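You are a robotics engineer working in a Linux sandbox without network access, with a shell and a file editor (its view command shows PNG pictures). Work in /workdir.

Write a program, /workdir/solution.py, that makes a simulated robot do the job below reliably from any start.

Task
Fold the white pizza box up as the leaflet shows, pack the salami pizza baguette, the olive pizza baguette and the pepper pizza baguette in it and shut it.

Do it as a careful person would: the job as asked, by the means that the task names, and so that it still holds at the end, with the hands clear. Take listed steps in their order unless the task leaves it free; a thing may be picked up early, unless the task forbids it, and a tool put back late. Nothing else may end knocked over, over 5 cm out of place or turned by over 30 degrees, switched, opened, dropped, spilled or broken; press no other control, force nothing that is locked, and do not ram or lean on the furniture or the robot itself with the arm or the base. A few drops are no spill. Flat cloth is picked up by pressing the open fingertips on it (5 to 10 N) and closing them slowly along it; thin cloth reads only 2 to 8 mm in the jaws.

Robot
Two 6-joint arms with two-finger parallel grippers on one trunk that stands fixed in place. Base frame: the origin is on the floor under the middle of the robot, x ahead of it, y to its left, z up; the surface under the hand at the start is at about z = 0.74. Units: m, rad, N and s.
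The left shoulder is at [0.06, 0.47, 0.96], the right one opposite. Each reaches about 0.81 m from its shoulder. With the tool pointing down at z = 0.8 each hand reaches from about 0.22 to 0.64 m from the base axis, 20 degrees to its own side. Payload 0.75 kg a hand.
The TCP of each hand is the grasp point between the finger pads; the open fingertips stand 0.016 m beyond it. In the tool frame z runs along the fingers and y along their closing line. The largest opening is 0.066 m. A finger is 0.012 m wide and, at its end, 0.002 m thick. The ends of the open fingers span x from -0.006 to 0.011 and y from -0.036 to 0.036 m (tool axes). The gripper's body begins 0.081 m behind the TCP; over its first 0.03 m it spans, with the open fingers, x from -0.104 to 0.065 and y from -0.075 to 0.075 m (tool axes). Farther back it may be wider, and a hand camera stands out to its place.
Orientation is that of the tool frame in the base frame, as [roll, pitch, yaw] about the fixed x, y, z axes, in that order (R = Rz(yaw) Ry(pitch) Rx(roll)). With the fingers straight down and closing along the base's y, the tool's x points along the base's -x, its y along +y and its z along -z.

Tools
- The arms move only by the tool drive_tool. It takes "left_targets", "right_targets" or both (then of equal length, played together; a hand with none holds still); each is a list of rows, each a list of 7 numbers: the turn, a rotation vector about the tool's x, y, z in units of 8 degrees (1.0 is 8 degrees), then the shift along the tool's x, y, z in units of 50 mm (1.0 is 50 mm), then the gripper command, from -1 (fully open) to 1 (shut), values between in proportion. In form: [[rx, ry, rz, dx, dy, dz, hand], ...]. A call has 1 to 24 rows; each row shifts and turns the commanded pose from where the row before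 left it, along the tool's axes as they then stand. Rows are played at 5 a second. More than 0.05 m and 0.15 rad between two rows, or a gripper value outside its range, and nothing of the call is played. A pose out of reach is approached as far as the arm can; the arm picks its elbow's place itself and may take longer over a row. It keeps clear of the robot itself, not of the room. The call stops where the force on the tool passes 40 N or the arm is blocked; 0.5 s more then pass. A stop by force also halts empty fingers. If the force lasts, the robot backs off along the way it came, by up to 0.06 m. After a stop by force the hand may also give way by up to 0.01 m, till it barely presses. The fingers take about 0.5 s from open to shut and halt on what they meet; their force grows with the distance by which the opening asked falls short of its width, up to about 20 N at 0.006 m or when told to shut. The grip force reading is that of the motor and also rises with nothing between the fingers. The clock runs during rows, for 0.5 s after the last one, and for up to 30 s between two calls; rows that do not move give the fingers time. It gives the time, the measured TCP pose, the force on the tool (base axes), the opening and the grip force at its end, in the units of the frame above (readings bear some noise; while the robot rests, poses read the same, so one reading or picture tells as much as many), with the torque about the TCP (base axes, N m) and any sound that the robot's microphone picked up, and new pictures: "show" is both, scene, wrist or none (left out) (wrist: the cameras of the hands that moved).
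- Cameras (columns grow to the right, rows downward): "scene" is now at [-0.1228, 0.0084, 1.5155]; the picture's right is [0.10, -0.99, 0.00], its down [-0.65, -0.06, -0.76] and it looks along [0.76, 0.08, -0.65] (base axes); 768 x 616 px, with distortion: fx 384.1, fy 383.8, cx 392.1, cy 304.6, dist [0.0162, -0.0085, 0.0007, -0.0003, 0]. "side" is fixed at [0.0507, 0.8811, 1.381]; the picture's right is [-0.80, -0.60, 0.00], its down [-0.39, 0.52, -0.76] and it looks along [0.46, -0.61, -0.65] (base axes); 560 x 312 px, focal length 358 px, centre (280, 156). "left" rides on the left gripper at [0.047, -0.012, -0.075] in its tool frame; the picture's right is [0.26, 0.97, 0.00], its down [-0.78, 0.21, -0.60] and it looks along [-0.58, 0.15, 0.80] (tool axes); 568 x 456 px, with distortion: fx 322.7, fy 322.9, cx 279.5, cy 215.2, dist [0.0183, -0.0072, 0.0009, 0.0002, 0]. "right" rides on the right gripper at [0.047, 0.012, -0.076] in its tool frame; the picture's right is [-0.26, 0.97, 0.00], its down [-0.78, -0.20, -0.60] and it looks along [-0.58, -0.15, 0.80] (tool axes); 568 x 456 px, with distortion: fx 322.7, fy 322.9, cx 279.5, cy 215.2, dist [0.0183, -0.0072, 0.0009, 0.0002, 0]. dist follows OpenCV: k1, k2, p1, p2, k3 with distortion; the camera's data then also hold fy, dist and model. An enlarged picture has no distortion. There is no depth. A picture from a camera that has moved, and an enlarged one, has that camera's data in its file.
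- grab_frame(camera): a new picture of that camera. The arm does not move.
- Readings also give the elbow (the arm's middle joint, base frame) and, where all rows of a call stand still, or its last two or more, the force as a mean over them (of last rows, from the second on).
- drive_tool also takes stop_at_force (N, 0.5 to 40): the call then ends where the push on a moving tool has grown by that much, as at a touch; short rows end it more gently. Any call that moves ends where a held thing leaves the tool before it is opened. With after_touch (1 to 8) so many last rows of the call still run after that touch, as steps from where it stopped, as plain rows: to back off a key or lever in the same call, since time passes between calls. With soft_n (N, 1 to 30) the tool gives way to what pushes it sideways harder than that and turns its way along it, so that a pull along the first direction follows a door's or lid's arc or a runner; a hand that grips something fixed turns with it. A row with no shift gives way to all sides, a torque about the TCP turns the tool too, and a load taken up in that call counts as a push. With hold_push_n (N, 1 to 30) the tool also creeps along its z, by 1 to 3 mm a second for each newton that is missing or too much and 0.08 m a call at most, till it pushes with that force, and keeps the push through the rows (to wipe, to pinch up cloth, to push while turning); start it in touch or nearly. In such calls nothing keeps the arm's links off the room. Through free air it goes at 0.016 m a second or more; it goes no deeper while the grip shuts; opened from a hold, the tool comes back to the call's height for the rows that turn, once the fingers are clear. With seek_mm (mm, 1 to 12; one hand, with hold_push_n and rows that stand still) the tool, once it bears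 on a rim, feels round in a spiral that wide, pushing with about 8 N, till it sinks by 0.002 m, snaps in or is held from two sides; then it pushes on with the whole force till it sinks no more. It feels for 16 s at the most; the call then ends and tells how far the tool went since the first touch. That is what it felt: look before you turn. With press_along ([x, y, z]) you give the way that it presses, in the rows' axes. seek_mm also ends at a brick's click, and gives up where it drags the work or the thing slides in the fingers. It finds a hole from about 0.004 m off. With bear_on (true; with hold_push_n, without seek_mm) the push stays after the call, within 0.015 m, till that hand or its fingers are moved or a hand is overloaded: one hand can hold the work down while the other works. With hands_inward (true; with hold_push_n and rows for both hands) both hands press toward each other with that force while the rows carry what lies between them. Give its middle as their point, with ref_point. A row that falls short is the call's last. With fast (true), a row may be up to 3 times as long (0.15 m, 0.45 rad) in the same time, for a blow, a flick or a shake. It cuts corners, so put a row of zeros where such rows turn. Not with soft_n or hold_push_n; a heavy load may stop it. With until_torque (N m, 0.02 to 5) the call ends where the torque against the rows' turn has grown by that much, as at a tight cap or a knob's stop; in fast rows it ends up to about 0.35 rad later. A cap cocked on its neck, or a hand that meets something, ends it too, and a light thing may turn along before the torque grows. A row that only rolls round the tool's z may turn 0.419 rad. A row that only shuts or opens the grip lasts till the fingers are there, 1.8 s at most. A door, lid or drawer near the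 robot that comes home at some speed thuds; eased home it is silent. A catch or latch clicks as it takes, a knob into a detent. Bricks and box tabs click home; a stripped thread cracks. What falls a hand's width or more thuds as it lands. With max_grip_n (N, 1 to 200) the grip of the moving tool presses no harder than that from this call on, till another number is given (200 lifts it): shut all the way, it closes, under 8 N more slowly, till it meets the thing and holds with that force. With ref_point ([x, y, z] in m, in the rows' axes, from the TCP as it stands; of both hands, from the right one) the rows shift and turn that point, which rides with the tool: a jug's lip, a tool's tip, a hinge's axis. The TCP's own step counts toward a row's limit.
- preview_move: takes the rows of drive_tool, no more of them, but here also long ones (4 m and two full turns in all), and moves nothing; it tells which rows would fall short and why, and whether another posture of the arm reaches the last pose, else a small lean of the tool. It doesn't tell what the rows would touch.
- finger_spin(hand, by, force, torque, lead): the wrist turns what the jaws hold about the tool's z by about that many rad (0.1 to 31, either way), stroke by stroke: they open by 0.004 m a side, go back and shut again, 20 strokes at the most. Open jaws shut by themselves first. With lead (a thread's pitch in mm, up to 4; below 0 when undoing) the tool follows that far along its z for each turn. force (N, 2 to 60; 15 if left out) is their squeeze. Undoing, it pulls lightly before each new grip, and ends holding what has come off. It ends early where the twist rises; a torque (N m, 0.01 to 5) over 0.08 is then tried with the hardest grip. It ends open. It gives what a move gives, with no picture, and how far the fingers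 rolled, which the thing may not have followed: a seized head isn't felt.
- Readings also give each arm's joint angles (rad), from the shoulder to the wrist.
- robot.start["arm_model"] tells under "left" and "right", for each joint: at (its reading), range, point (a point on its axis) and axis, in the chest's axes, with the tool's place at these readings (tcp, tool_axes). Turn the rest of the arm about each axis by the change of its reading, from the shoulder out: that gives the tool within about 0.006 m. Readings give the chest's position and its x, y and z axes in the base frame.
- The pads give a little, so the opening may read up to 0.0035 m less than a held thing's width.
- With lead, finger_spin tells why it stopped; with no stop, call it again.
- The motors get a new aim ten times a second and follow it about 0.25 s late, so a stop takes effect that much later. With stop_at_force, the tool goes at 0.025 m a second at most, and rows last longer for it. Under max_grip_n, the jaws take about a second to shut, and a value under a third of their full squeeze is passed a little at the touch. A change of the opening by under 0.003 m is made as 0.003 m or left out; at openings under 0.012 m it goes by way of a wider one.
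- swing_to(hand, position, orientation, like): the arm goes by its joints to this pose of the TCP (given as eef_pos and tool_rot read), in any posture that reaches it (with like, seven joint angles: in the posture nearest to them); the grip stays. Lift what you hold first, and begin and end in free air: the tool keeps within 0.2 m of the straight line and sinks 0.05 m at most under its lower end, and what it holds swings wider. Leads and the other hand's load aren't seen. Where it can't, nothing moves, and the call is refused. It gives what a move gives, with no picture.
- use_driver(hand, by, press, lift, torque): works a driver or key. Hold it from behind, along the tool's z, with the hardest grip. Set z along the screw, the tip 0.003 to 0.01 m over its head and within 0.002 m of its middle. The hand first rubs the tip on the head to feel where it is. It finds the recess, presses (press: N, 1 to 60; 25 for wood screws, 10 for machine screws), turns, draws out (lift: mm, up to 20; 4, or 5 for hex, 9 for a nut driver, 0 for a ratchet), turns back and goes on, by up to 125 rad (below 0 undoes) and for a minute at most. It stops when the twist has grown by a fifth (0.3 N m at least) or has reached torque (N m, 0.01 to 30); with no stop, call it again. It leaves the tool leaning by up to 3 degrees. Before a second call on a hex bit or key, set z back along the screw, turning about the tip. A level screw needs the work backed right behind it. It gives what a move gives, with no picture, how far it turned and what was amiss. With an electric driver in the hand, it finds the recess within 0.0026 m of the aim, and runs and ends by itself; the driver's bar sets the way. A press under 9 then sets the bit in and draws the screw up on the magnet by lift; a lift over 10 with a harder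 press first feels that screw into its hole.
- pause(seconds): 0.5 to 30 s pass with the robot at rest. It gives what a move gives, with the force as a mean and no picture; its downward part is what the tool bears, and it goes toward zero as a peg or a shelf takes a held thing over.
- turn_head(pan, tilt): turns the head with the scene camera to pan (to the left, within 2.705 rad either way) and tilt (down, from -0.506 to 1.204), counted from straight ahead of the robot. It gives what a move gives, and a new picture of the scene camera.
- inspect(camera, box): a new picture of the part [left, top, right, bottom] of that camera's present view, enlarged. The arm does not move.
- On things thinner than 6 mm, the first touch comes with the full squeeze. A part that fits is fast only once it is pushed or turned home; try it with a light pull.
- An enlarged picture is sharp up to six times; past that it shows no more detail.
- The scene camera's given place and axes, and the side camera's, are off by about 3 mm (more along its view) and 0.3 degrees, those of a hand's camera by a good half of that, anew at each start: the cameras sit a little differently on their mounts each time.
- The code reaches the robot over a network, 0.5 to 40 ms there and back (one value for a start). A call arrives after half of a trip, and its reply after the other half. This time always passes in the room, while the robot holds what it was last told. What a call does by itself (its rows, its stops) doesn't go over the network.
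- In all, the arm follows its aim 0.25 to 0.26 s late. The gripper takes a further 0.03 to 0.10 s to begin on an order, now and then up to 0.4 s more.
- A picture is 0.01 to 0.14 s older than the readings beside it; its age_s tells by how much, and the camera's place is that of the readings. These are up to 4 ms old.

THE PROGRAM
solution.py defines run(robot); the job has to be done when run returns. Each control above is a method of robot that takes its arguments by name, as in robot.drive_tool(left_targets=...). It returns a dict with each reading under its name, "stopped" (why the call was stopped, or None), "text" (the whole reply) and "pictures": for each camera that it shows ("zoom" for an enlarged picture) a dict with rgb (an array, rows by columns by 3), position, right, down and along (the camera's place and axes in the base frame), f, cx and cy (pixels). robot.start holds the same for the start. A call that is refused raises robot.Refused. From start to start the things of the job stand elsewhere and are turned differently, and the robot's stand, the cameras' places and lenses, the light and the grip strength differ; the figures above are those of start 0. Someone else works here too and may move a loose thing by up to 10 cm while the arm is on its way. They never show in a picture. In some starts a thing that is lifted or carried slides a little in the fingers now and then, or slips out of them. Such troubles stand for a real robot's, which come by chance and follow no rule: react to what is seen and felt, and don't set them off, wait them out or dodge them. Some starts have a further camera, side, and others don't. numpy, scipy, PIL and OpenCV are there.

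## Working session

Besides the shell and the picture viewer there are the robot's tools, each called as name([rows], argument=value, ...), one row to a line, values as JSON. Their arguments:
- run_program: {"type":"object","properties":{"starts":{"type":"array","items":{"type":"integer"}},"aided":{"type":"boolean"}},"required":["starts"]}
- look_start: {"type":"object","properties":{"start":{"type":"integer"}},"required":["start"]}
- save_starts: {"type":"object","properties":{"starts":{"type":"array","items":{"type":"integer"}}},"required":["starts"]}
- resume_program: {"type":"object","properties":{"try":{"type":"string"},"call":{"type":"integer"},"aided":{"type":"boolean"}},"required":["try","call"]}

Start 0 reads:
time_s: 0.0
left_eef_pos: [0.429, 0.2788, 0.9911]
left_tool_rot: [3.135, -0.01, 3.141]
left_contact_force: [-0.3, 0.2, 0.1]
left_torque: [0.0, 0.06, -0.02]
left_grip_width: 0.0659
left_gripper_force: 0.1
left_joint angles: [0.478, 0.215, 0.0, 1.522, 0.0, 1.417, 0.476]
left_elbow: [0.1681, 0.4141, 1.2401]
right_eef_pos: [0.3432, -0.0863, 1.0189]
right_tool_rot: [-3.131, -0.007, -3.14]
right_contact_force: [-0.1, -0.2, 0.0]
right_torque: [0.02, -0.03, 0.0]
right_grip_width: 0.0659
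right_gripper_force: 0.1
right_joint angles: [0.935, 0.433, 0.0, 1.1, 0.0, 1.623, 0.932]
right_elbow: [0.167, -0.3249, 1.207]
chest position: [0.0, 0.0001, 0.9601]
chest axes: [[1.0, 0.0, 0.0], [0.0, 1.0, 0.0], [0.0, 0.0, 1.0]]
head pan, tilt: [0.099, 0.709]
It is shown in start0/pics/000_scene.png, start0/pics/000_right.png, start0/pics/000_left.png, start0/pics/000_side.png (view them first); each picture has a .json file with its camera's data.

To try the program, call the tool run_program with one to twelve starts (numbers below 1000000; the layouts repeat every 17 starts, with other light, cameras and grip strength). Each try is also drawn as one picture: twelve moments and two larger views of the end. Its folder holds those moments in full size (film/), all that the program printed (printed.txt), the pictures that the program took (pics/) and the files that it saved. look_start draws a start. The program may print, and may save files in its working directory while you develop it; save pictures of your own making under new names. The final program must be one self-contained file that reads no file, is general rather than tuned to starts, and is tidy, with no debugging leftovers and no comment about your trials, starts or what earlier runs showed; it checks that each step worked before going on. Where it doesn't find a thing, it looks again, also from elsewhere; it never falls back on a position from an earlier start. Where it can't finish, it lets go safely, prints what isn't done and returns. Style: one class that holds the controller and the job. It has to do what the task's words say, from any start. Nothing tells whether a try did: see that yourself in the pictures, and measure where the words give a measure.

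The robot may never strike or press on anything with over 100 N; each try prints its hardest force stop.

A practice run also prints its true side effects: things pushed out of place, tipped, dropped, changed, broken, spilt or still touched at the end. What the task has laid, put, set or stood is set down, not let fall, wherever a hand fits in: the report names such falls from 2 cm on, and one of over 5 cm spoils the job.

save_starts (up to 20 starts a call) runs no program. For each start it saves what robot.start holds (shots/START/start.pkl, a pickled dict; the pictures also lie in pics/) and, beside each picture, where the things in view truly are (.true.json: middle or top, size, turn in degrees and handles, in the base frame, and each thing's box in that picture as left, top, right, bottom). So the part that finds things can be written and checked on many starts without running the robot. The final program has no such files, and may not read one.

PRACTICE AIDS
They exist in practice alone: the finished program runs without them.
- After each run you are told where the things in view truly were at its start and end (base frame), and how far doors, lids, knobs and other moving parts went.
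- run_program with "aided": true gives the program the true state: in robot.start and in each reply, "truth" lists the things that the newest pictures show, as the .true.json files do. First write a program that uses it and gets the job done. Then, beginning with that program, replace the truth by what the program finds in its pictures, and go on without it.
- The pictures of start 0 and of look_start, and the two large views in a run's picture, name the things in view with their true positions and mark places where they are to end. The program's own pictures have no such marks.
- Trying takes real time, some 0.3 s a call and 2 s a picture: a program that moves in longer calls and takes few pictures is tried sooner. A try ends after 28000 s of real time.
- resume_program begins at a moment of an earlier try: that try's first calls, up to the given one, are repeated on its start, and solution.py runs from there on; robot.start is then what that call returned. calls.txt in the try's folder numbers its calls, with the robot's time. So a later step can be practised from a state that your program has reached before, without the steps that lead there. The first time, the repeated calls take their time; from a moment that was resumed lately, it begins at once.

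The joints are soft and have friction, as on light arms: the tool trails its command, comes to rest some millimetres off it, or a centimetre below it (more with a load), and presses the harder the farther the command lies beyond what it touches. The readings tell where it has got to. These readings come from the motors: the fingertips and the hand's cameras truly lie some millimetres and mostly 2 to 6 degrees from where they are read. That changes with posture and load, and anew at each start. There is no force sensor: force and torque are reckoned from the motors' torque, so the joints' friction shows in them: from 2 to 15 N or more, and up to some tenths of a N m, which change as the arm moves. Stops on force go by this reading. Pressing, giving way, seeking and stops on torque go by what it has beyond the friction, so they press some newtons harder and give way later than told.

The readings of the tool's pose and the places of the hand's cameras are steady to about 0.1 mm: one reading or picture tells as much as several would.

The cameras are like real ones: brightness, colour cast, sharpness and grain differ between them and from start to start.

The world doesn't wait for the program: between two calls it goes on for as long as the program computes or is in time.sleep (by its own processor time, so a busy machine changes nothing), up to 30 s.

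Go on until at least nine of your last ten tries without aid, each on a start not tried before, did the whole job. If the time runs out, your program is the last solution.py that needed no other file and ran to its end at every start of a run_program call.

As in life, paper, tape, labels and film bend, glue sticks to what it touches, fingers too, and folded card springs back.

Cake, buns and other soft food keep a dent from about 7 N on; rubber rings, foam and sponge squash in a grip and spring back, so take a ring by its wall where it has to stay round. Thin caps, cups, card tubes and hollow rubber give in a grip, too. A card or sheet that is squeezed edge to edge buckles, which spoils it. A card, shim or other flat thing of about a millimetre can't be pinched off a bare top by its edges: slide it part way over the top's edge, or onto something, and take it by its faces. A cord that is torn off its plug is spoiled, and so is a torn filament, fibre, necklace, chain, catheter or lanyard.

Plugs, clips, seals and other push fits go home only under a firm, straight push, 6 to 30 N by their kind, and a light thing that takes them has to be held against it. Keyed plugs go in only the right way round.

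```bash
cd /workdir; ls -laR . | head -50; cat start0/pics/*.json | head -100; nproc; python3 -c "import cv2,scipy,numpy;print(cv2.__version__,scipy.__version__,numpy.__version__)"; pip list 2>/dev/null
```

```text
.:
total 16
drwxr-xr-x  4 agent agent 4096 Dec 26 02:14 .
drwxr-xr-x 22 root  root  4096 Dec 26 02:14 ..
drwxr-xr-x  2 agent agent 4096 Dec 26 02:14 pics
drwxr-xr-x  3 agent agent 4096 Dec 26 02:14 start0

./pics:
total 8
drwxr-xr-x 2 agent agent 4096 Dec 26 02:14 .
drwxr-xr-x 4 agent agent 4096 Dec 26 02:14 ..

./start0:
total 12
drwxr-xr-x 3 agent agent 4096 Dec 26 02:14 .
drwxr-xr-x 4 agent agent 4096 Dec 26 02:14 ..
drwxr-xr-x 2 agent agent 4096 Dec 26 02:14 pics

./start0/pics:
total 1552
drwxr-xr-x 2 agent agent   4096 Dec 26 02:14 .
drwxr-xr-x 3 agent agent   4096 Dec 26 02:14 ..
-rw-r--r-- 1 agent agent    275 Jan  1  1970 000_left.json
-rw-r--r-- 1 agent agent 331685 Jan  1  1970 000_left.png
-rw-r--r-- 1 agent agent    278 Jan  1  1970 000_right.json
-rw-r--r-- 1 agent agent 367254 Jan  1  1970 000_right.png
-rw-r--r-- 1 agent agent    277 Jan  1  1970 000_scene.json
-rw-r--r-- 1 agent agent 567342 Jan  1  1970 000_scene.png
-rw-r--r-- 1 agent agent    195 Jan  1  1970 000_side.json
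-rw-r--r-- 1 agent agent 291044 Jan  1  1970 000_side.png
{"position": [0.3828, 0.2664, 1.0671], "right": [-0.2562, 0.9667, 0.0075], "down": [0.7821, 0.2026, 0.5892], "along": [0.568, 0.1569, -0.8079], "f": 322.7, "cx": 279.5, "cy": 215.2, "fy": 322.9, "dist": [0.0183, -0.0072, 0.0009, 0.0002, 0], "model": "radial", "age_s": 0.038}{"position": [0.2966, -0.0731, 1.0943], "right": [0.2527, 0.9675, -0.014], "down": [0.7813, -0.1955, 0.5926], "along": [0.5707, -0.1607, -0.8053], "f": 322.7, "cx": 279.5, "cy": 215.2, "fy": 322.9, "dist": [0.0183, -0.0072, 0.0009, 0.0002, 0], "model": "radial", "age_s": 0.021}{"position": [-0.1228, 0.0084, 1.5155], "right": [0.0996, -0.995, 0.0], "down": [-0.6472, -0.0647, -0.7596], "along": [0.7558, 0.0756, -0.6504], "f": 384.1, "cx": 392.1, "cy": 304.6, "fy": 383.8, "dist": [0.0162, -0.0085, 0.0007, -0.0003, 0], "model": "radial", "age_s": 0.019}{"position": [0.0507, 0.8811, 1.381], "right": [-0.801, -0.5986, 0.0], "down": [-0.3873, 0.5183, -0.7625], "along": [0.4564, -0.6108, -0.647], "f": 358.4, "cx": 280.0, "cy": 156.0, "age_s": 0.05}2
4.12.0 1.16.1 2.3.5
```

View /workdir/start0/pics/000_scene.png

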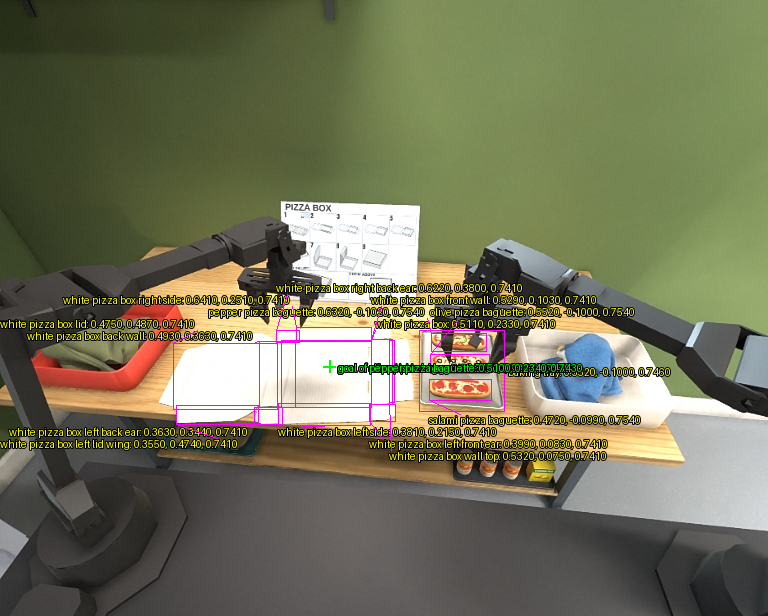

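View /workdir/start0/pics/000_right.png

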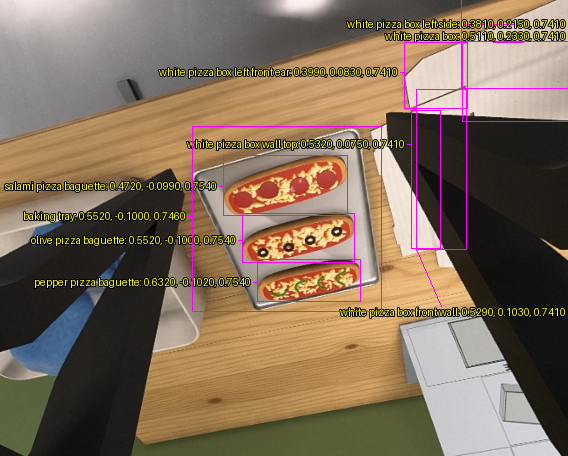

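View /workdir/start0/pics/000_left.png

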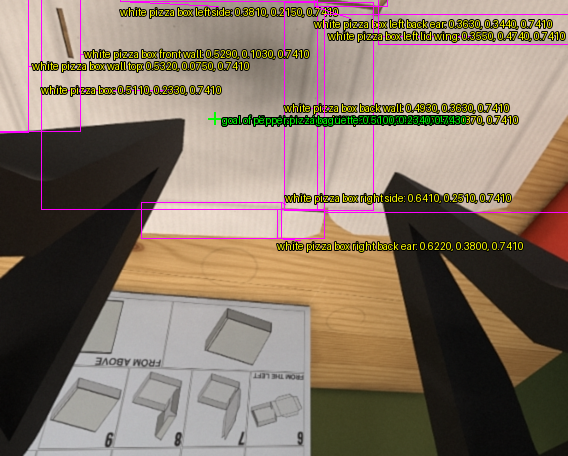

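View /workdir/start0/pics/000_side.png

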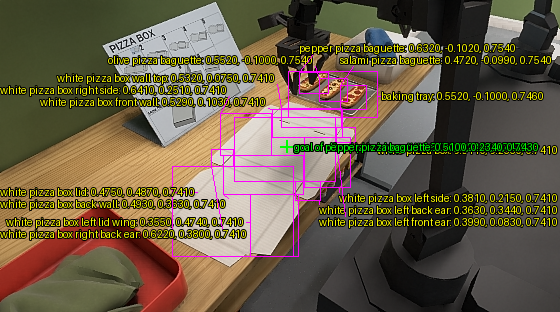

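save_starts(starts=[0,1,2,3,4,5,6,7,8,9,10,11,12,13,14,15,16])

```text
shots/0: start.pkl, pics/000_scene.true.json, pics/000_right.true.json, pics/000_left.true.json, pics/000_side.true.json
shots/1: start.pkl, pics/000_scene.true.json, pics/000_right.true.json, pics/000_left.true.json, pics/000_side.true.json
shots/2: start.pkl, pics/000_scene.true.json, pics/000_right.true.json, pics/000_left.true.json, pics/000_side.true.json
shots/3: start.pkl, pics/000_scene.true.json, pics/000_right.true.json, pics/000_left.true.json, pics/000_side.true.json
shots/4: start.pkl, pics/000_scene.true.json, pics/000_right.true.json, pics/000_left.true.json, pics/000_side.true.json
shots/5: start.pkl, pics/000_scene.true.json, pics/000_right.true.json, pics/000_left.true.json, pics/000_side.true.json
shots/6: start.pkl, pics/000_scene.true.json, pics/000_right.true.json, pics/000_left.true.json, pics/000_side.true.json
shots/7: start.pkl, pics/000_scene.true.json, pics/000_right.true.json, pics/000_left.true.json, pics/000_side.true.json
shots/8: start.pkl, pics/000_scene.true.json, pics/000_right.true.json, pics/000_left.true.json, pics/000_side.true.json
shots/9: start.pkl, pics/000_scene.true.json, pics/000_right.true.json, pics/000_left.true.json, pics/000_side.true.json
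shots/10: start.pkl, pics/000_scene.true.json, pics/000_right.true.json, pics/000_left.true.json, pics/000_side.true.json
shots/11: start.pkl, pics/000_scene.true.json, pics/000_right.true.json, pics/000_left.true.json, pics/000_side.true.json
shots/12: start.pkl, pics/000_scene.true.json, pics/000_right.true.json, pics/000_left.true.json, pics/000_side.true.json
shots/13: start.pkl, pics/000_scene.true.json, pics/000_right.true.json, pics/000_left.true.json, pics/000_side.true.json
shots/14: start.pkl, pics/000_scene.true.json, pics/000_right.true.json, pics/000_left.true.json, pics/000_side.true.json
shots/15: start.pkl, pics/000_scene.true.json, pics/000_right.true.json, pics/000_left.true.json, pics/000_side.true.json
shots/16: start.pkl, pics/000_scene.true.json, pics/000_right.true.json, pics/000_left.true.json, pics/000_side.true.json
```

```bash
cd /workdir; ls shots/0 shots/0/pics; python3 -c "
import pickle,pprint
s=pickle.load(open('shots/0/start.pkl','rb'))
for k,v in s.items():
    if k=='pictures':
        for c,p in v.items(): print(c,{a:(b if a!='rgb' else b.shape) for a,b in p.items()})
    else: print(k,':',v)
"; cat shots/0/pics/000_scene.true.json
```

```text
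shots/0:
pics
start.pkl

shots/0/pics:
000_left.json
000_left.png
000_left.true.json
000_right.json
000_right.png
000_right.true.json
000_scene.json
000_scene.png
000_scene.true.json
000_side.json
000_side.png
000_side.true.json
stopped : None
text : time_s: 0.0
left_eef_pos: [0.429, 0.2788, 0.9911]
left_tool_rot: [3.135, -0.01, 3.141]
left_contact_force: [-0.3, 0.2, 0.1]
left_torque: [0.0, 0.06, -0.02]
left_grip_width: 0.0659
left_gripper_force: 0.1
left_joint angles: [0.478, 0.215, 0.0, 1.522, 0.0, 1.417, 0.476]
left_elbow: [0.1681, 0.4141, 1.2401]
right_eef_pos: [0.3432, -0.0863, 1.0189]
right_tool_rot: [-3.131, -0.007, -3.14]
right_contact_force: [-0.1, -0.2, 0.0]
right_torque: [0.02, -0.03, 0.0]
right_grip_width: 0.0659
right_gripper_force: 0.1
right_joint angles: [0.935, 0.433, 0.0, 1.1, 0.0, 1.623, 0.932]
right_elbow: [0.167, -0.3249, 1.207]
chest position: [0.0, 0.0001, 0.9601]
chest axes: [[1.0, 0.0, 0.0], [0.0, 1.0, 0.0], [0.0, 0.0, 1.0]]
head pan, tilt: [0.099, 0.709]
time_s : 0.0
left_eef_pos : [0.429, 0.2788, 0.9911]
left_tool_rot : [3.135, -0.01, 3.141]
left_contact_force : [-0.3, 0.2, 0.1]
left_torque : [0.0, 0.06, -0.02]
left_grip_width : 0.0659
left_gripper_force : 0.1
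left_joint angles : [0.478, 0.215, 0.0, 1.522, 0.0, 1.417, 0.476]
left_elbow : [0.1681, 0.4141, 1.2401]
right_eef_pos : [0.3432, -0.0863, 1.0189]
right_tool_rot : [-3.131, -0.007, -3.14]
right_contact_force : [-0.1, -0.2, 0.0]
right_torque : [0.02, -0.03, 0.0]
right_grip_width : 0.0659
right_gripper_force : 0.1
right_joint angles : [0.935, 0.433, 0.0, 1.1, 0.0, 1.623, 0.932]
right_elbow : [0.167, -0.3249, 1.207]
chest position : [0.0, 0.0001, 0.9601]
chest axes : [[1.0, 0.0, 0.0], [0.0, 1.0, 0.0], [0.0, 0.0, 1.0]]
head pan, tilt : [0.099, 0.709]
scene {'position': array([-0.1228,  0.0084,  1.5155]), 'right': array([ 0.0996, -0.995 ,  0.    ]), 'down': array([-0.6472, -0.0647, -0.7596]), 'along': array([ 0.7558,  0.0756, -0.6504]), 'f': 384.1, 'cx': 392.1, 'cy': 304.6, 'fy': 383.8, 'dist': array([ 0.0162, -0.0085,  0.0007, -0.0003,  0.    ]), 'model': 'radial', 'age_s': 0.019, 'rgb': (616, 768, 3)}
right {'position': array([ 0.2966, -0.0731,  1.0943]), 'right': array([ 0.2527,  0.9675, -0.014 ]), 'down': array([ 0.7813, -0.1955,  0.5926]), 'along': array([ 0.5707, -0.1607, -0.8053]), 'f': 322.7, 'cx': 279.5, 'cy': 215.2, 'fy': 322.9, 'dist': array([ 0.0183, -0.0072,  0.0009,  0.0002,  0.    ]), 'model': 'radial', 'age_s': 0.021, 'rgb': (456, 568, 3)}
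left {'position': array([0.3828, 0.2664, 1.0671]), 'right': array([-0.2562,  0.9667,  0.0075]), 'down': array([0.7821, 0.2026, 0.5892]), 'along': array([ 0.568 ,  0.1569, -0.8079]), 'f': 322.7, 'cx': 279.5, 'cy': 215.2, 'fy': 322.9, 'dist': array([ 0.0183, -0.0072,  0.0009,  0.0002,  0.    ]), 'model': 'radial', 'age_s': 0.038, 'rgb': (456, 568, 3)}
side {'position': array([0.0507, 0.8811, 1.381 ]), 'right': array([-0.801 , -0.5986,  0.    ]), 'down': array([-0.3873,  0.5183, -0.7625]), 'along': array([ 0.4564, -0.6108, -0.647 ]), 'f': 358.4, 'cx': 280.0, 'cy': 156.0, 'age_s': 0.05, 'rgb': (312, 560, 3)}
arm_model : {'left': {'at': [0.47822, 0.21485, 0.0, 1.52193, -0.00087, 1.41703, 0.47717], 'range': [[-3.05433, 3.05433], [-1.81514, 1.22173], [0.0, 0.0], [0.03491, 3.10669], [-3.05433, 3.05433], [-1.8326, 2.19911], [-3.05433, 3.05433]], 'point': [[0.06, 0.47, -0.048], [0.06, 0.47, 0.0], [0.06, 0.47, 0.0], [0.1684, 0.4138, 0.2804], [0.3436, 0.323, 0.2474], [0.4311, 0.2776, 0.2308], [0.43, 0.2783, 0.1261]], 'axis': [[0.0, 0.0, -1.0], [0.4602, 0.8878, 0.0], [0.0, 0.0, 0.0], [0.4602, 0.8878, 0.0], [-0.8756, 0.4538, 0.1652], [0.4603, 0.8878, 0.0008], [0.0105, -0.0064, 0.9999]], 'slides': [False, False, False, False, False, False, False], 'tcp': [0.4291, 0.2789, 0.0311], 'tool_axes': [[-1.0, 0.0004, 0.0097], [0.0004, 1.0, 0.0064], [-0.0097, 0.0064, -0.9999]]}, 'right': {'at': [0.93515, 0.43284, 0.0, 1.10008, 0.00017, 1.62246, 0.93183], 'range': [[-3.05433, 3.05433], [-1.81514, 1.22173], [0.0, 0.0], [0.03491, 3.10669], [-3.05433, 3.05433], [-1.8326, 2.19911], [-3.05433, 3.05433]], 'point': [[0.06, -0.47, -0.0481], [0.06, -0.47, 0.0], [0.06, -0.47, 0.0], [0.1668, -0.3252, 0.2474], [0.2854, -0.1644, 0.255], [0.3447, -0.084, 0.2588], [0.3439, -0.0851, 0.154]], 'axis': [[0.0, 0.0,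 1.0], [-0.8047, 0.5936, 0.0], [0.0, 0.0, 0.0], [-0.8047, 0.5936, 0.0], [0.5932, 0.8041, 0.038], [-0.8047, 0.5936, 0.0001], [-0.0082, -0.0109, -0.9999]], 'slides': [False, False, False, False, False, False, False], 'tcp': [0.3432, -0.0862, 0.059], 'tool_axes': [[-1.0, -0.0025, 0.0074], [-0.0026, 0.9999, -0.0109], [-0.0074, -0.0109, -0.9999]]}}
{"time_s": 0.0, "things": [{"name": "white pizza box", "centre": [0.511, 0.233, 0.741], "size": [0.213, 0.213, 0.003], "yaw": 8.0, "tilt": 0, "foot_top_z": [0.74, 0.743], "box": [281, 340, 371, 407]}, {"name": "salami pizza baguette", "centre": [0.472, -0.099, 0.754], "size": [0.15, 0.05, 0.02], "yaw": -87.0, "tilt": 0, "foot_top_z": [0.744, 0.764], "box": [429, 379, 491, 400]}, {"name": "white pizza box inside", "top": [0.51, 0.234, 0.743], "size": [0.186, 0.176], "yaw": 8.0}, {"name": "olive pizza baguette", "centre": [0.552, -0.1, 0.754], "size": [0.15, 0.05, 0.02], "yaw": -89.0, "tilt": 0, "foot_top_z": [0.744, 0.764], "box": [430, 354, 489, 373]}, {"name": "pepper pizza baguette", "centre": [0.632, -0.102, 0.754], "size": [0.15, 0.05, 0.02], "yaw": -91.0, "tilt": 0, "foot_top_z": [0.744, 0.764], "box": [431, 333, 486, 351]}, {"name": "white pizza box left side", "centre": [0.381, 0.215, 0.741], "moves": "turns", "axis": [-0.14, 0.99, 0.0], "pivot": [0.405, 0.218, 0.741], "now": 0.0, "shut_open": [90.0, 0.0], "box": [278, 403, 370, 425]}, {"name": "white pizza box left back ear", "centre": [0.363, 0.344, 0.741], "handles": [[0.37, 0.366, 0.741]], "moves": "turns", "axis": [0.99, 0.14, 0.0], "pivot": [0.366, 0.317, 0.741], "now": 0.0, "shut_open": [90.0, 0.0], "box": [254, 407, 282, 424]}, {"name": "white pizza box back wall", "centre": [0.493, 0.363, 0.741], "moves": "turns", "axis": [0.99, 0.14, 0.0], "pivot": [0.496, 0.338, 0.741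], "now": -0.0, "shut_open": [90.0, 0.0], "box": [259, 341, 295, 407]}, {"name": "white pizza box left front ear", "centre": [0.399, 0.083, 0.741], "handles": [[0.412, 0.062, 0.741]], "moves": "turns", "axis": [-0.99, -0.14, 0.0], "pivot": [0.394, 0.112, 0.741], "now": -0.0, "shut_open": [90.0, 0.0], "box": [369, 404, 395, 421]}, {"name": "white pizza box front wall", "centre": [0.529, 0.103, 0.741], "moves": "turns", "axis": [-0.99, -0.14, 0.0], "pivot": [0.525, 0.127, 0.741], "now": -0.0, "shut_open": [90.0, 0.0], "box": [371, 339, 392, 404]}, {"name": "white pizza box left lid wing", "centre": [0.355, 0.474, 0.741], "handles": [[0.34, 0.483, 0.741]], "moves": "turns", "axis": [-0.14, 0.99, 0.0], "pivot": [0.374, 0.474, 0.741], "now": 0.0, "shut_open": [90.0, 0.0], "box": [176, 405, 258, 424]}, {"name": "white pizza box lid", "centre": [0.475, 0.487, 0.741], "moves": "turns", "axis": [0.99, 0.14, 0.0], "pivot": [0.489, 0.387, 0.741], "now": 0.0, "shut_open": [90.0, 0.0], "box": [173, 343, 277, 409]}, {"name": "white pizza box right side", "centre": [0.641, 0.251, 0.741], "moves": "turns", "axis": [0.14, -0.99, 0.0], "pivot": [0.616, 0.247, 0.741], "now": 0.0, "shut_open": [90.0, 0.0], "box": [296, 327, 371, 341]}, {"name": "white pizza box right back ear", "centre": [0.622, 0.38, 0.741], "handles": [[0.615, 0.4, 0.741]], "moves": "turns", "axis": [0.99, 0.14, 0.0], "pivot": [0.627, 0.353, 0.741], "now": 0.0, "shut_open": [90.0, 0.0], "box": [276, 330, 299, 342]}, {"name": "white pizza box wall top", "centre": [0.532, 0.075, 0.741], "moves": "turns", "axis": [-0.99, -0.14, 0.0], "pivot": [0.532, 0.078, 0.741], "now": -0.0, "shut_open": [90.0, 0.0], "box": [389, 340, 394, 402]}, {"name": "baking tray", "centre": [0.552, -0.1, 0.746], "size": [0.2, 0.25, 0.012], "yaw": -89.0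, "tilt": 0, "foot_top_z": [0.74, 0.752], "box": [419, 330, 504, 411]}]}
```

```bash
cd /workdir; cat > montage.py <<'E'
import sys, cv2, numpy as np
def montage(files, out, cols, scale=1.0, crop=None):
    ims=[]
    for f in files:
        im=cv2.imread(f)
        if crop: im=im[crop[1]:crop[3],crop[0]:crop[2]]
        im=cv2.resize(im,None,fx=scale,fy=scale,interpolation=cv2.INTER_AREA if scale<1 else cv2.INTER_CUBIC)
        cv2.putText(im,'/'.join(f.split('/')[-3:])[-34:],(4,14),0,0.45,(0,255,255),1)
        ims.append(im)
    h=max(i.shape[0] for i in ims); w=max(i.shape[1] for i in ims)
    rows=(len(ims)+cols-1)//cols
    M=np.zeros((rows*h,cols*w,3),np.uint8)
    for k,i in enumerate(ims):
        M[k//cols*h:k//cols*h+i.shape[0],k%cols*w:k%cols*w+i.shape[1]]=i
    cv2.imwrite(out,M)
if __name__=='__main__':
    montage(sys.argv[4:],sys.argv[1],int(sys.argv[2]),float(sys.argv[3]))
E
python3 -c "
from montage import *
montage([f'shots/{i}/pics/000_scene.png' for i in range(9)],'m1.png',3,0.85,(0,130,768,500))
montage([f'shots/{i}/pics/000_scene.png' for i in range(9,17)],'m2.png',3,0.85,(0,130,768,500))
"
python3 -c "
import json,pickle
for i in range(17):
    T={}
    for c in ['scene','left','right','side']:
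        try:
            for t in json.load(open(f'shots/{i}/pics/000_{c}.true.json'))['things']: T[t['name']]=t
        except Exception as e: pass
    s=pickle.load(open(f'shots/{i}/start.pkl','rb'))
    print(i,list(s['pictures']),s['chest position'],s['head pan, tilt'],s['left_eef_pos'],s['right_eef_pos'])
    for n,t in T.items():
        if 'size' in t: print('    ',n,t.get('centre',t.get('top')),t['size'],t['yaw'])
"
```

```text
0 ['scene', 'right', 'left', 'side'] [0.0, 0.0001, 0.9601] [0.099, 0.709] [0.429, 0.2788, 0.9911] [0.3432, -0.0863, 1.0189]
     white pizza box [0.511, 0.233, 0.741] [0.213, 0.213, 0.003] 8.0
     salami pizza baguette [0.472, -0.099, 0.754] [0.15, 0.05, 0.02] -87.0
     white pizza box inside [0.51, 0.234, 0.743] [0.186, 0.176] 8.0
     olive pizza baguette [0.552, -0.1, 0.754] [0.15, 0.05, 0.02] -89.0
     pepper pizza baguette [0.632, -0.102, 0.754] [0.15, 0.05, 0.02] -91.0
     baking tray [0.552, -0.1, 0.746] [0.2, 0.25, 0.012] -89.0
1 ['scene', 'right', 'left', 'side'] [-0.0001, -0.0002, 0.9598] [0.236, 0.925] [0.3516, 0.3111, 1.0028] [0.3482, -0.0636, 1.0064]
     white pizza box [0.499, 0.318, 0.741] [0.213, 0.213, 0.003] 11.0
     salami pizza baguette [0.351, -0.031, 0.754] [0.15, 0.05, 0.02] -88.0
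     white pizza box inside [0.499, 0.32, 0.743] [0.186, 0.176] 11.0
     olive pizza baguette [0.431, -0.033, 0.754] [0.15, 0.05, 0.02] -90.0
     pepper pizza baguette [0.511, -0.035, 0.754] [0.15, 0.05, 0.02] -92.0
     baking tray [0.431, -0.033, 0.746] [0.2, 0.25, 0.012] -90.0
     white tub [0.481, -0.305, 0.777] [0.3, 0.23, 0.075] -90.0
2 ['scene', 'right', 'left', 'side'] [0.0, 0.0001, 0.9602] [-0.056, 1.089] [0.3951, 0.2615, 1.0502] [0.2849, -0.0541, 1.046]
     white pizza box [0.461, 0.281, 0.741] [0.213, 0.213, 0.003] -3.0
     salami pizza baguette [0.536, -0.107, 0.754] [0.15, 0.05, 0.02] 87.0
     white pizza box inside [0.461, 0.283, 0.743] [0.186, 0.176] -3.0
     olive pizza baguette [0.456, -0.097, 0.754] [0.15, 0.05, 0.02] 85.0
     pepper pizza baguette [0.377, -0.086, 0.754] [0.15, 0.05, 0.02] 83.0
     baking tray [0.456, -0.097, 0.746] [0.2, 0.25, 0.012] 85.0
3 ['scene', 'right', 'left', 'side'] [-0.0001, -0.0, 0.9602] [-0.007, 0.876] [0.3433, 0.0865, 0.9954] [0.3231, -0.1451, 1.032]
     white pizza box [0.459, 0.186, 0.741] [0.213, 0.213, 0.003] -13.0
     salami pizza baguette [0.436, -0.161, 0.754] [0.15, 0.05, 0.02] -95.0
     white pizza box inside [0.459, 0.187, 0.743] [0.186, 0.176] -13.0
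     olive pizza baguette [0.515, -0.174, 0.754] [0.15, 0.05, 0.02] -97.0
     pepper pizza baguette [0.594, -0.187, 0.754] [0.15, 0.05, 0.02] -99.0
     baking tray [0.515, -0.174, 0.746] [0.2, 0.25, 0.012] -97.0
4 ['scene', 'right', 'left', 'side'] [-0.0, 0.0001, 0.96] [0.072, 0.78] [0.4261, 0.2184, 0.9837] [0.3815, -0.171, 0.9871]
     white pizza box [0.505, 0.224, 0.741] [0.213, 0.213, 0.003] -8.0
     salami pizza baguette [0.416, -0.107, 0.754] [0.15, 0.05, 0.02] -87.0
     white pizza box inside [0.505, 0.225, 0.743] [0.186, 0.176] -8.0
     olive pizza baguette [0.496, -0.108, 0.754] [0.15, 0.05, 0.02] -89.0
     pepper pizza baguette [0.576, -0.11, 0.754] [0.15, 0.05, 0.02] -91.0
     baking tray [0.496, -0.108, 0.746] [0.2, 0.25, 0.012] -89.0
     white tub [0.481, -0.405, 0.777] [0.3, 0.23, 0.075] -90.0
5 ['scene', 'right', 'left', 'side'] [0.0002, 0.0001, 0.96] [0.213, 0.853] [0.3162, 0.1604, 1.0384] [0.3451, -0.076, 0.9781]
     white pizza box [0.474, 0.236, 0.741] [0.213, 0.213, 0.003] -10.0
     salami pizza baguette [0.466, -0.117, 0.754] [0.15, 0.05, 0.02] -88.0
     white pizza box inside [0.475, 0.238, 0.743] [0.186, 0.176] -10.0
     olive pizza baguette [0.546, -0.12, 0.754] [0.15, 0.05, 0.02] -90.0
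     pepper pizza baguette [0.626, -0.123, 0.754] [0.15, 0.05, 0.02] -92.0
     baking tray [0.546, -0.12, 0.746] [0.2, 0.25, 0.012] -90.0
     white tub [0.481, -0.405, 0.777] [0.3, 0.23, 0.075] -90.0
6 ['scene', 'right', 'left', 'side'] [-0.0001, 0.0001, 0.9602] [-0.059, 0.918] [0.3027, 0.1837, 1.0772] [0.2833, -0.0637, 1.0751]
     white pizza box [0.462, 0.227, 0.741] [0.213, 0.213, 0.003] 19.0
     salami pizza baguette [0.414, -0.111, 0.754] [0.15, 0.05, 0.02] -88.0
     white pizza box inside [0.462, 0.228, 0.743] [0.186, 0.176] 19.0
     olive pizza baguette [0.494, -0.113, 0.754] [0.15, 0.05, 0.02] -90.0
     pepper pizza baguette [0.574, -0.116, 0.754] [0.15, 0.05, 0.02] -92.0
     baking tray [0.494, -0.113, 0.746] [0.2, 0.25, 0.012] -90.0
7 ['scene', 'right', 'left', 'side'] [0.0002, -0.0001, 0.9599] [0.342, 1.035] [0.4257, 0.2929, 1.0463] [0.3383, -0.1034, 1.0025]
     white pizza box [0.522, 0.278, 0.741] [0.213, 0.213, 0.003] -16.0
     salami pizza baguette [0.427, -0.048, 0.754] [0.15, 0.05, 0.02] -94.0
     white pizza box inside [0.522, 0.279, 0.743] [0.186, 0.176] -16.0
     olive pizza baguette [0.507, -0.059, 0.754] [0.15, 0.05, 0.02] -96.0
     pepper pizza baguette [0.586, -0.07, 0.754] [0.15, 0.05, 0.02] -98.0
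     baking tray [0.507, -0.059, 0.746] [0.2, 0.25, 0.012] -96.0
     white tub [0.531, -0.355, 0.777] [0.3, 0.23, 0.075] -90.0
8 ['scene', 'right', 'left', 'side'] [0.0001, -0.0002, 0.9599] [0.009, 0.824] [0.3754, 0.1847, 1.0192] [0.2749, -0.0935, 1.0566]
     white pizza box [0.473, 0.233, 0.741] [0.213, 0.213, 0.003] 12.0
     salami pizza baguette [0.404, -0.127, 0.754] [0.15, 0.05, 0.02] -86.0
     white pizza box inside [0.472, 0.235, 0.743] [0.186, 0.176] 12.0
     olive pizza baguette [0.484, -0.128, 0.754] [0.15, 0.05, 0.02] -88.0
     pepper pizza baguette [0.564, -0.129, 0.754] [0.15, 0.05, 0.02] -90.0
     baking tray [0.484, -0.128, 0.746] [0.2, 0.25, 0.012] -88.0
9 ['scene', 'right', 'left', 'side'] [-0.0001, 0.0, 0.9601] [0.305, 0.983] [0.3745, 0.1867, 0.9872] [0.3455, -0.0766, 0.9773]
     white pizza box [0.447, 0.224, 0.741] [0.213, 0.213, 0.003] 11.0
     salami pizza baguette [0.534, -0.117, 0.754] [0.15, 0.05, 0.02] 91.0
     white pizza box inside [0.446, 0.226, 0.743] [0.186, 0.176] 11.0
     olive pizza baguette [0.454, -0.112, 0.754] [0.15, 0.05, 0.02] 89.0
     pepper pizza baguette [0.374, -0.108, 0.754] [0.15, 0.05, 0.02] 87.0
     baking tray [0.454, -0.112, 0.746] [0.2, 0.25, 0.012] 89.0
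10 ['scene', 'right', 'left', 'side'] [-0.0, -0.0, 0.9601] [0.468, 0.764] [0.3928, 0.2998, 1.0451] [0.2897, -0.0153, 1.063]
     white pizza box [0.466, 0.331, 0.741] [0.213, 0.213, 0.003] -5.0
     salami pizza baguette [0.556, -0.006, 0.754] [0.15, 0.05, 0.02] 103.0
     white pizza box inside [0.466, 0.333, 0.743] [0.186, 0.176] -5.0
     olive pizza baguette [0.477, -0.018, 0.754] [0.15, 0.05, 0.02] 101.0
     pepper pizza baguette [0.398, -0.029, 0.754] [0.15, 0.05, 0.02] 99.0
     baking tray [0.477, -0.018, 0.746] [0.2, 0.25, 0.012] 101.0
11 ['scene', 'right', 'left', 'side'] [-0.0, -0.0, 0.9599] [-0.119, 1.08] [0.3661, 0.2025, 1.0231] [0.3313, -0.1248, 1.0372]
     white pizza box [0.463, 0.219, 0.741] [0.213, 0.213, 0.003] -2.0
     salami pizza baguette [0.573, -0.129, 0.754] [0.15, 0.05, 0.02] 90.0
     white pizza box inside [0.463, 0.221, 0.743] [0.186, 0.176] -2.0
     olive pizza baguette [0.493, -0.123, 0.754] [0.15, 0.05, 0.02] 88.0
     pepper pizza baguette [0.413, -0.117, 0.754] [0.15, 0.05, 0.02] 86.0
     baking tray [0.493, -0.123, 0.746] [0.2, 0.25, 0.012] 88.0
12 ['scene', 'right', 'left', 'side'] [0.0, 0.0001, 0.9599] [-0.281, 0.944] [0.289, 0.0283, 1.0726] [0.3431, -0.2387, 1.0364]
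     white pizza box [0.452, 0.034, 0.741] [0.213, 0.213, 0.003] -3.0
     salami pizza baguette [0.438, -0.314, 0.754] [0.15, 0.05, 0.02] -82.0
     white pizza box inside [0.452, 0.035, 0.743] [0.186, 0.176] -3.0
     olive pizza baguette [0.518, -0.308, 0.754] [0.15, 0.05, 0.02] -84.0
     pepper pizza baguette [0.598, -0.303, 0.754] [0.15, 0.05, 0.02] -86.0
     baking tray [0.518, -0.308, 0.746] [0.2, 0.25, 0.012] -84.0
13 ['scene', 'right', 'left', 'side'] [0.0, 0.0, 0.9601] [0.208, 0.784] [0.4484, 0.3108, 1.0195] [0.3421, -0.0902, 1.0123]
     white pizza box [0.509, 0.272, 0.741] [0.213, 0.213, 0.003] 13.0
     salami pizza baguette [0.413, -0.077, 0.754] [0.15, 0.05, 0.02] -82.0
     white pizza box inside [0.509, 0.274, 0.743] [0.186, 0.176] 13.0
     olive pizza baguette [0.493, -0.071, 0.754] [0.15, 0.05, 0.02] -84.0
     pepper pizza baguette [0.573, -0.065, 0.754] [0.15, 0.05, 0.02] -86.0
     baking tray [0.493, -0.071, 0.746] [0.2, 0.25, 0.012] -84.0
14 ['scene', 'right', 'left', 'side'] [-0.0001, 0.0002, 0.96] [-0.03, 0.723] [0.3448, 0.0803, 1.0138] [0.4367, -0.2779, 0.9855]
     white pizza box [0.447, 0.131, 0.741] [0.213, 0.213, 0.003] -8.0
     salami pizza baguette [0.441, -0.216, 0.754] [0.15, 0.05, 0.02] -86.0
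     white pizza box inside [0.448, 0.133, 0.743] [0.186, 0.176] -8.0
     olive pizza baguette [0.521, -0.216, 0.754] [0.15, 0.05, 0.02] -88.0
     pepper pizza baguette [0.601, -0.216, 0.754] [0.15, 0.05, 0.02] -90.0
     baking tray [0.521, -0.216, 0.746] [0.2, 0.25, 0.012] -88.0
     white tub [0.481, -0.505, 0.777] [0.3, 0.23, 0.075] -90.0
15 ['scene', 'right', 'left', 'side'] [-0.0, -0.0001, 0.9599] [0.251, 1.054] [0.3385, 0.2454, 1.0532] [0.3515, -0.0423, 1.0083]
     white pizza box [0.498, 0.267, 0.741] [0.213, 0.213, 0.003] -2.0
     salami pizza baguette [0.464, -0.072, 0.754] [0.15, 0.05, 0.02] -85.0
     white pizza box inside [0.499, 0.268, 0.743] [0.186, 0.176] -2.0
     olive pizza baguette [0.544, -0.071, 0.754] [0.15, 0.05, 0.02] -87.0
     pepper pizza baguette [0.624, -0.07, 0.754] [0.15, 0.05, 0.02] -89.0
     baking tray [0.544, -0.071, 0.746] [0.2, 0.25, 0.012] -87.0
16 ['scene', 'right', 'left', 'side'] [0.0001, -0.0001, 0.9599] [0.126, 0.841] [0.3327, 0.1215, 1.0142] [0.3276, -0.7177, 1.0541]
     white pizza box [0.447, 0.169, 0.741] [0.213, 0.213, 0.003] -2.0
     salami pizza baguette [0.464, -0.155, 0.754] [0.15, 0.05, 0.02] -95.0
     white pizza box inside [0.447, 0.171, 0.743] [0.186, 0.176] -2.0
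     olive pizza baguette [0.543, -0.168, 0.754] [0.15, 0.05, 0.02] -97.0
     pepper pizza baguette [0.622, -0.181, 0.754] [0.15, 0.05, 0.02] -99.0
```

View /workdir/m1.png

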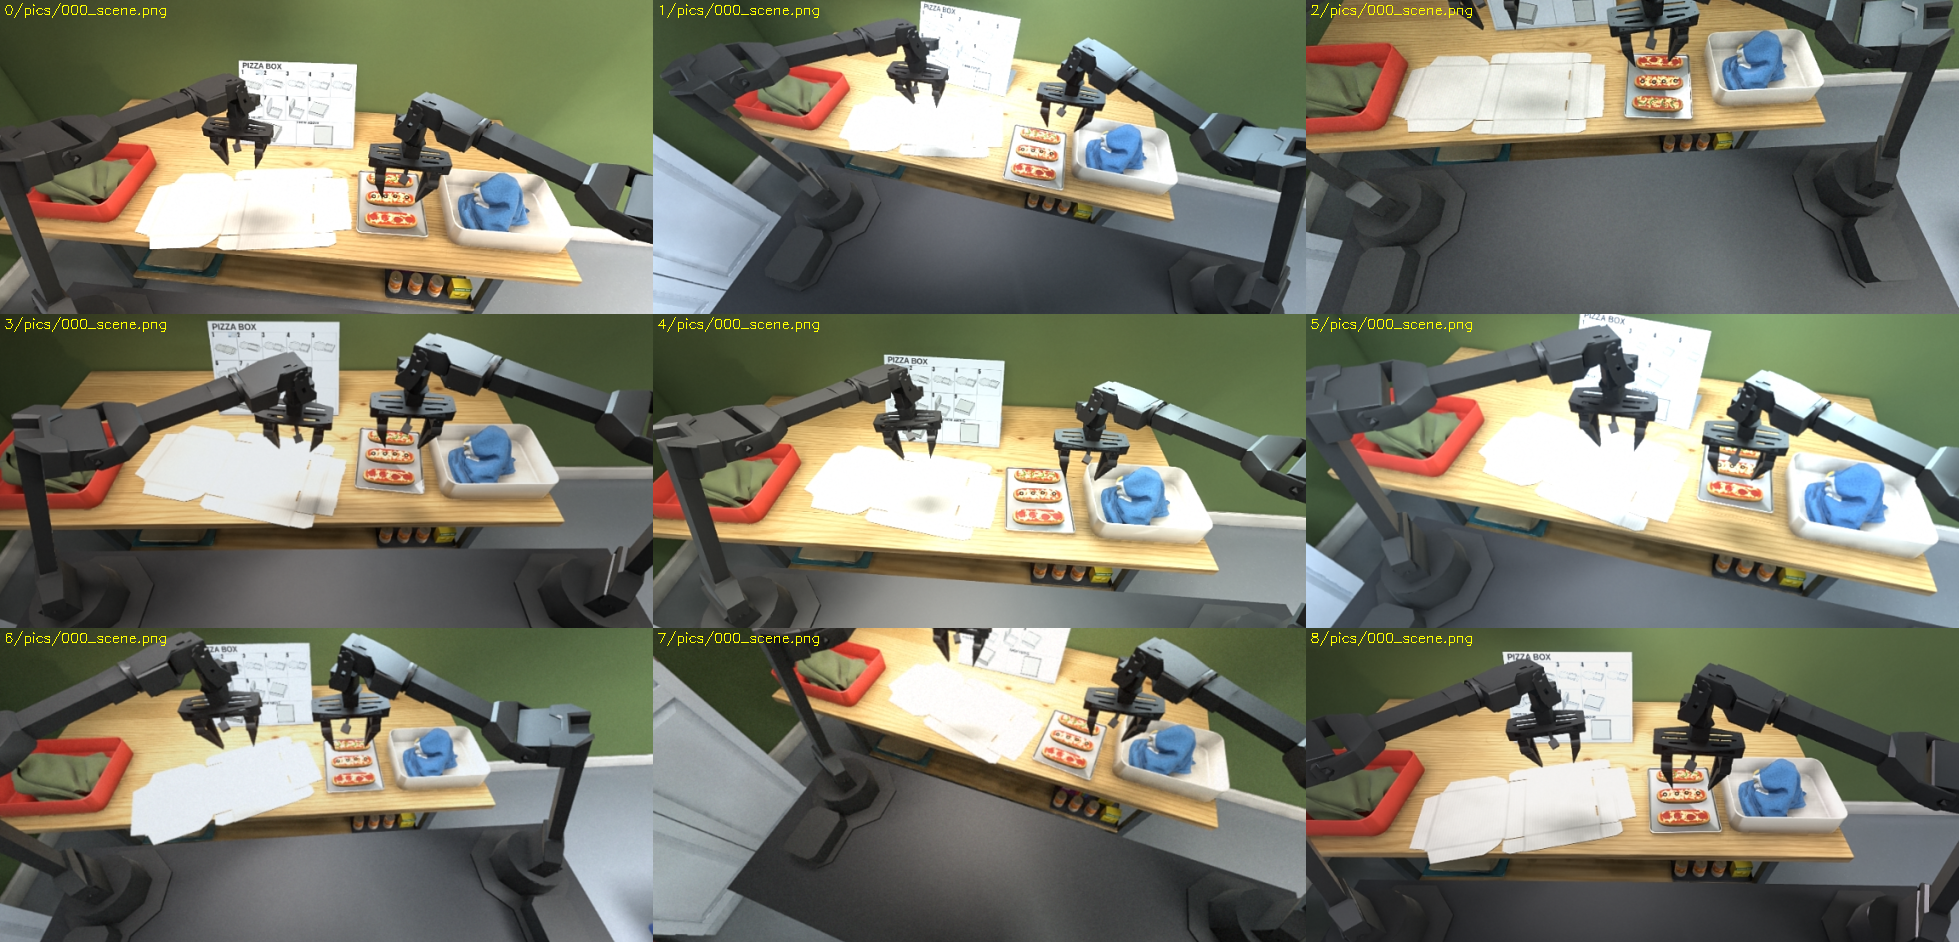

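View /workdir/m2.png

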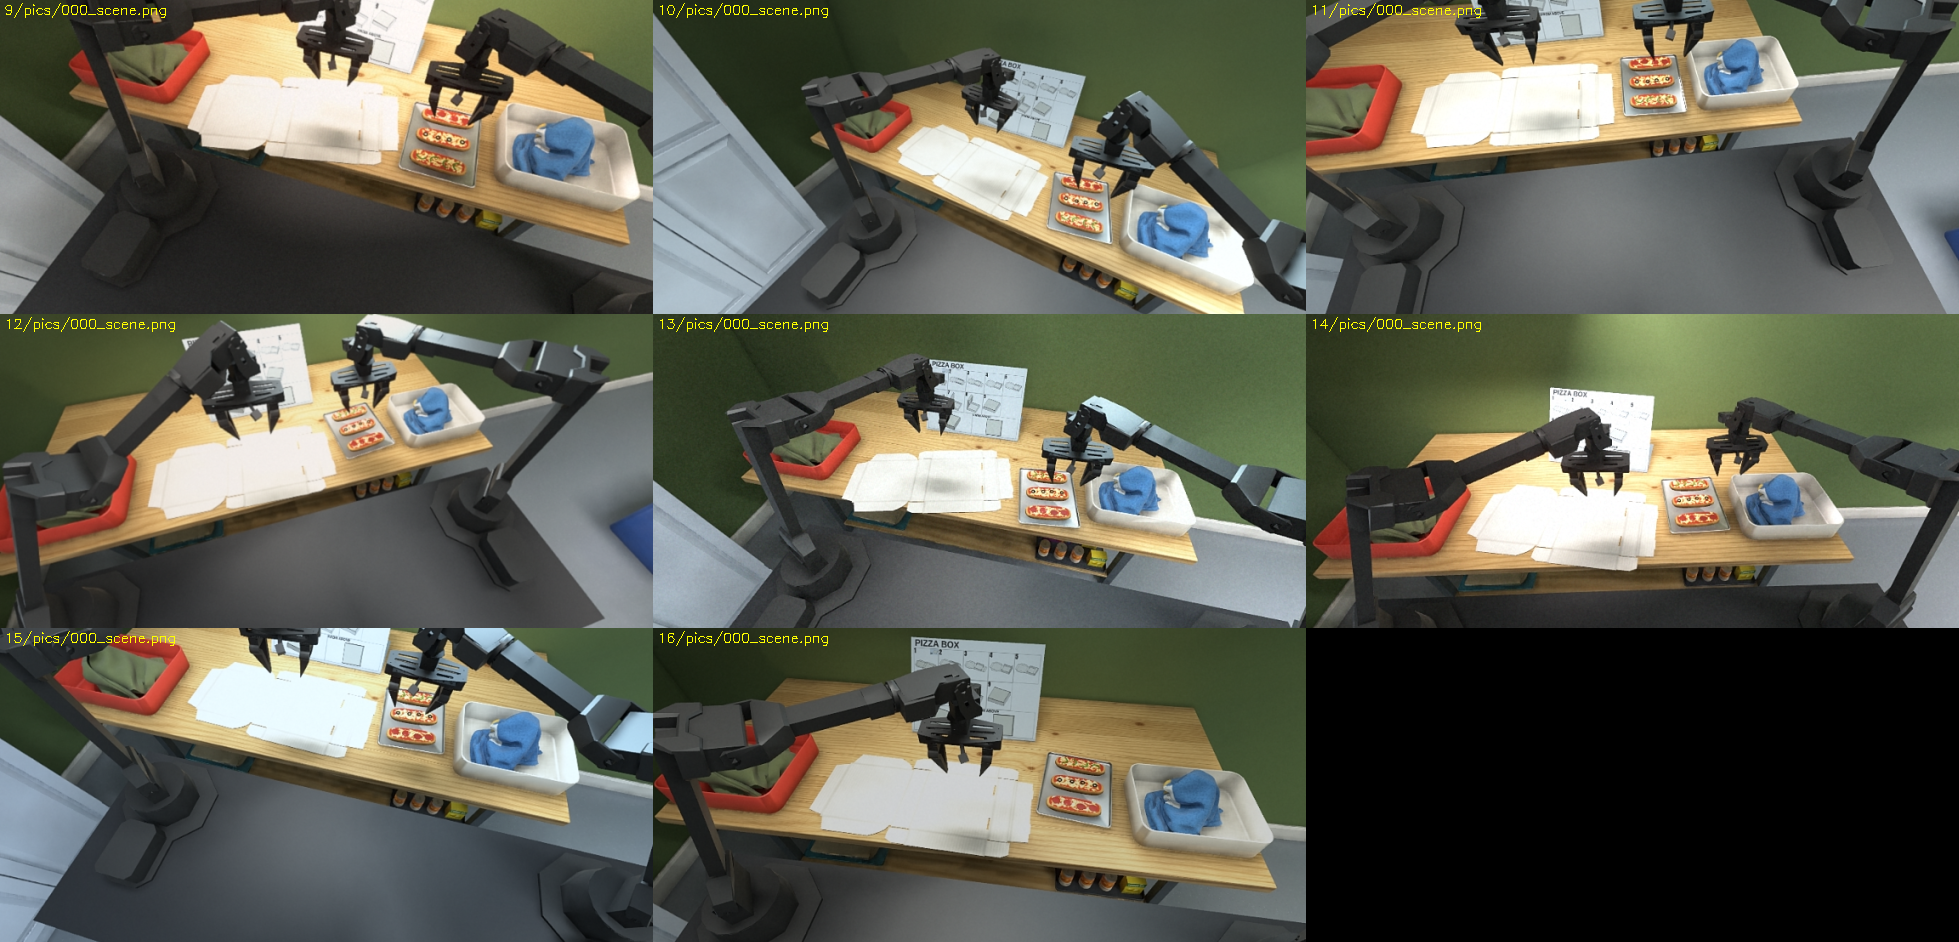

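```bash
cd /workdir; cat > solution.py <<'E'
import numpy as np
def run(robot):
    print(robot.start.get('truth'))
    r=robot.swing_to(hand='left',position=[0.30,0.62,1.10],orientation=[3.1416,0,3.1416+0.5])
    print(r['text'])
    r=robot.swing_to(hand='right',position=[0.30,-0.42,1.10],orientation=[3.1416,0,3.1416])
    print(r['text'])
    r=robot.turn_head(pan=0.3,tilt=0.8)
    p=r['pictures']['scene']
    def proj(X):
        d=np.array(X)-p['position']
        return p['cx']+p['f']*d@p['right']/(d@p['along']),p['cy']+p['f']*d@p['down']/(d@p['along'])
    u,v=proj([0.80,0.2,0.86]);print(u,v)
    r=robot.inspect(camera='scene',box=[int(u-100),int(v-80),int(u+100),int(v+80)])
    print(r['text'], {k:(v if k!='rgb' else v.shape) for k,v in r['pictures']['zoom'].items()})
    robot.inspect(camera='scene',box=[int(u-90),int(v-70),int(u+10),int(v+10)])
    robot.inspect(camera='scene',box=[int(u-10),int(v-70),int(u+90),int(v+10)])
    robot.inspect(camera='scene',box=[int(u-90),int(v-10),int(u+10),int(v+70)])
    robot.inspect(camera='scene',box=[int(u-10),int(v-10),int(u+90),int(v+70)])
    u,v=proj([0.46,0.35,0.74])
    robot.inspect(camera='scene',box=[int(u-150),int(v-100),int(u+150),int(v+100)])
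    u,v=proj([0.46,0.17,0.74])
    robot.inspect(camera='scene',box=[int(u-75),int(v-70),int(u+75),int(v+70)])
    u,v=proj([0.46,0.52,0.74])
    robot.inspect(camera='scene',box=[int(u-75),int(v-70),int(u+75),int(v+70)])
E
```

```text
(no output)
```

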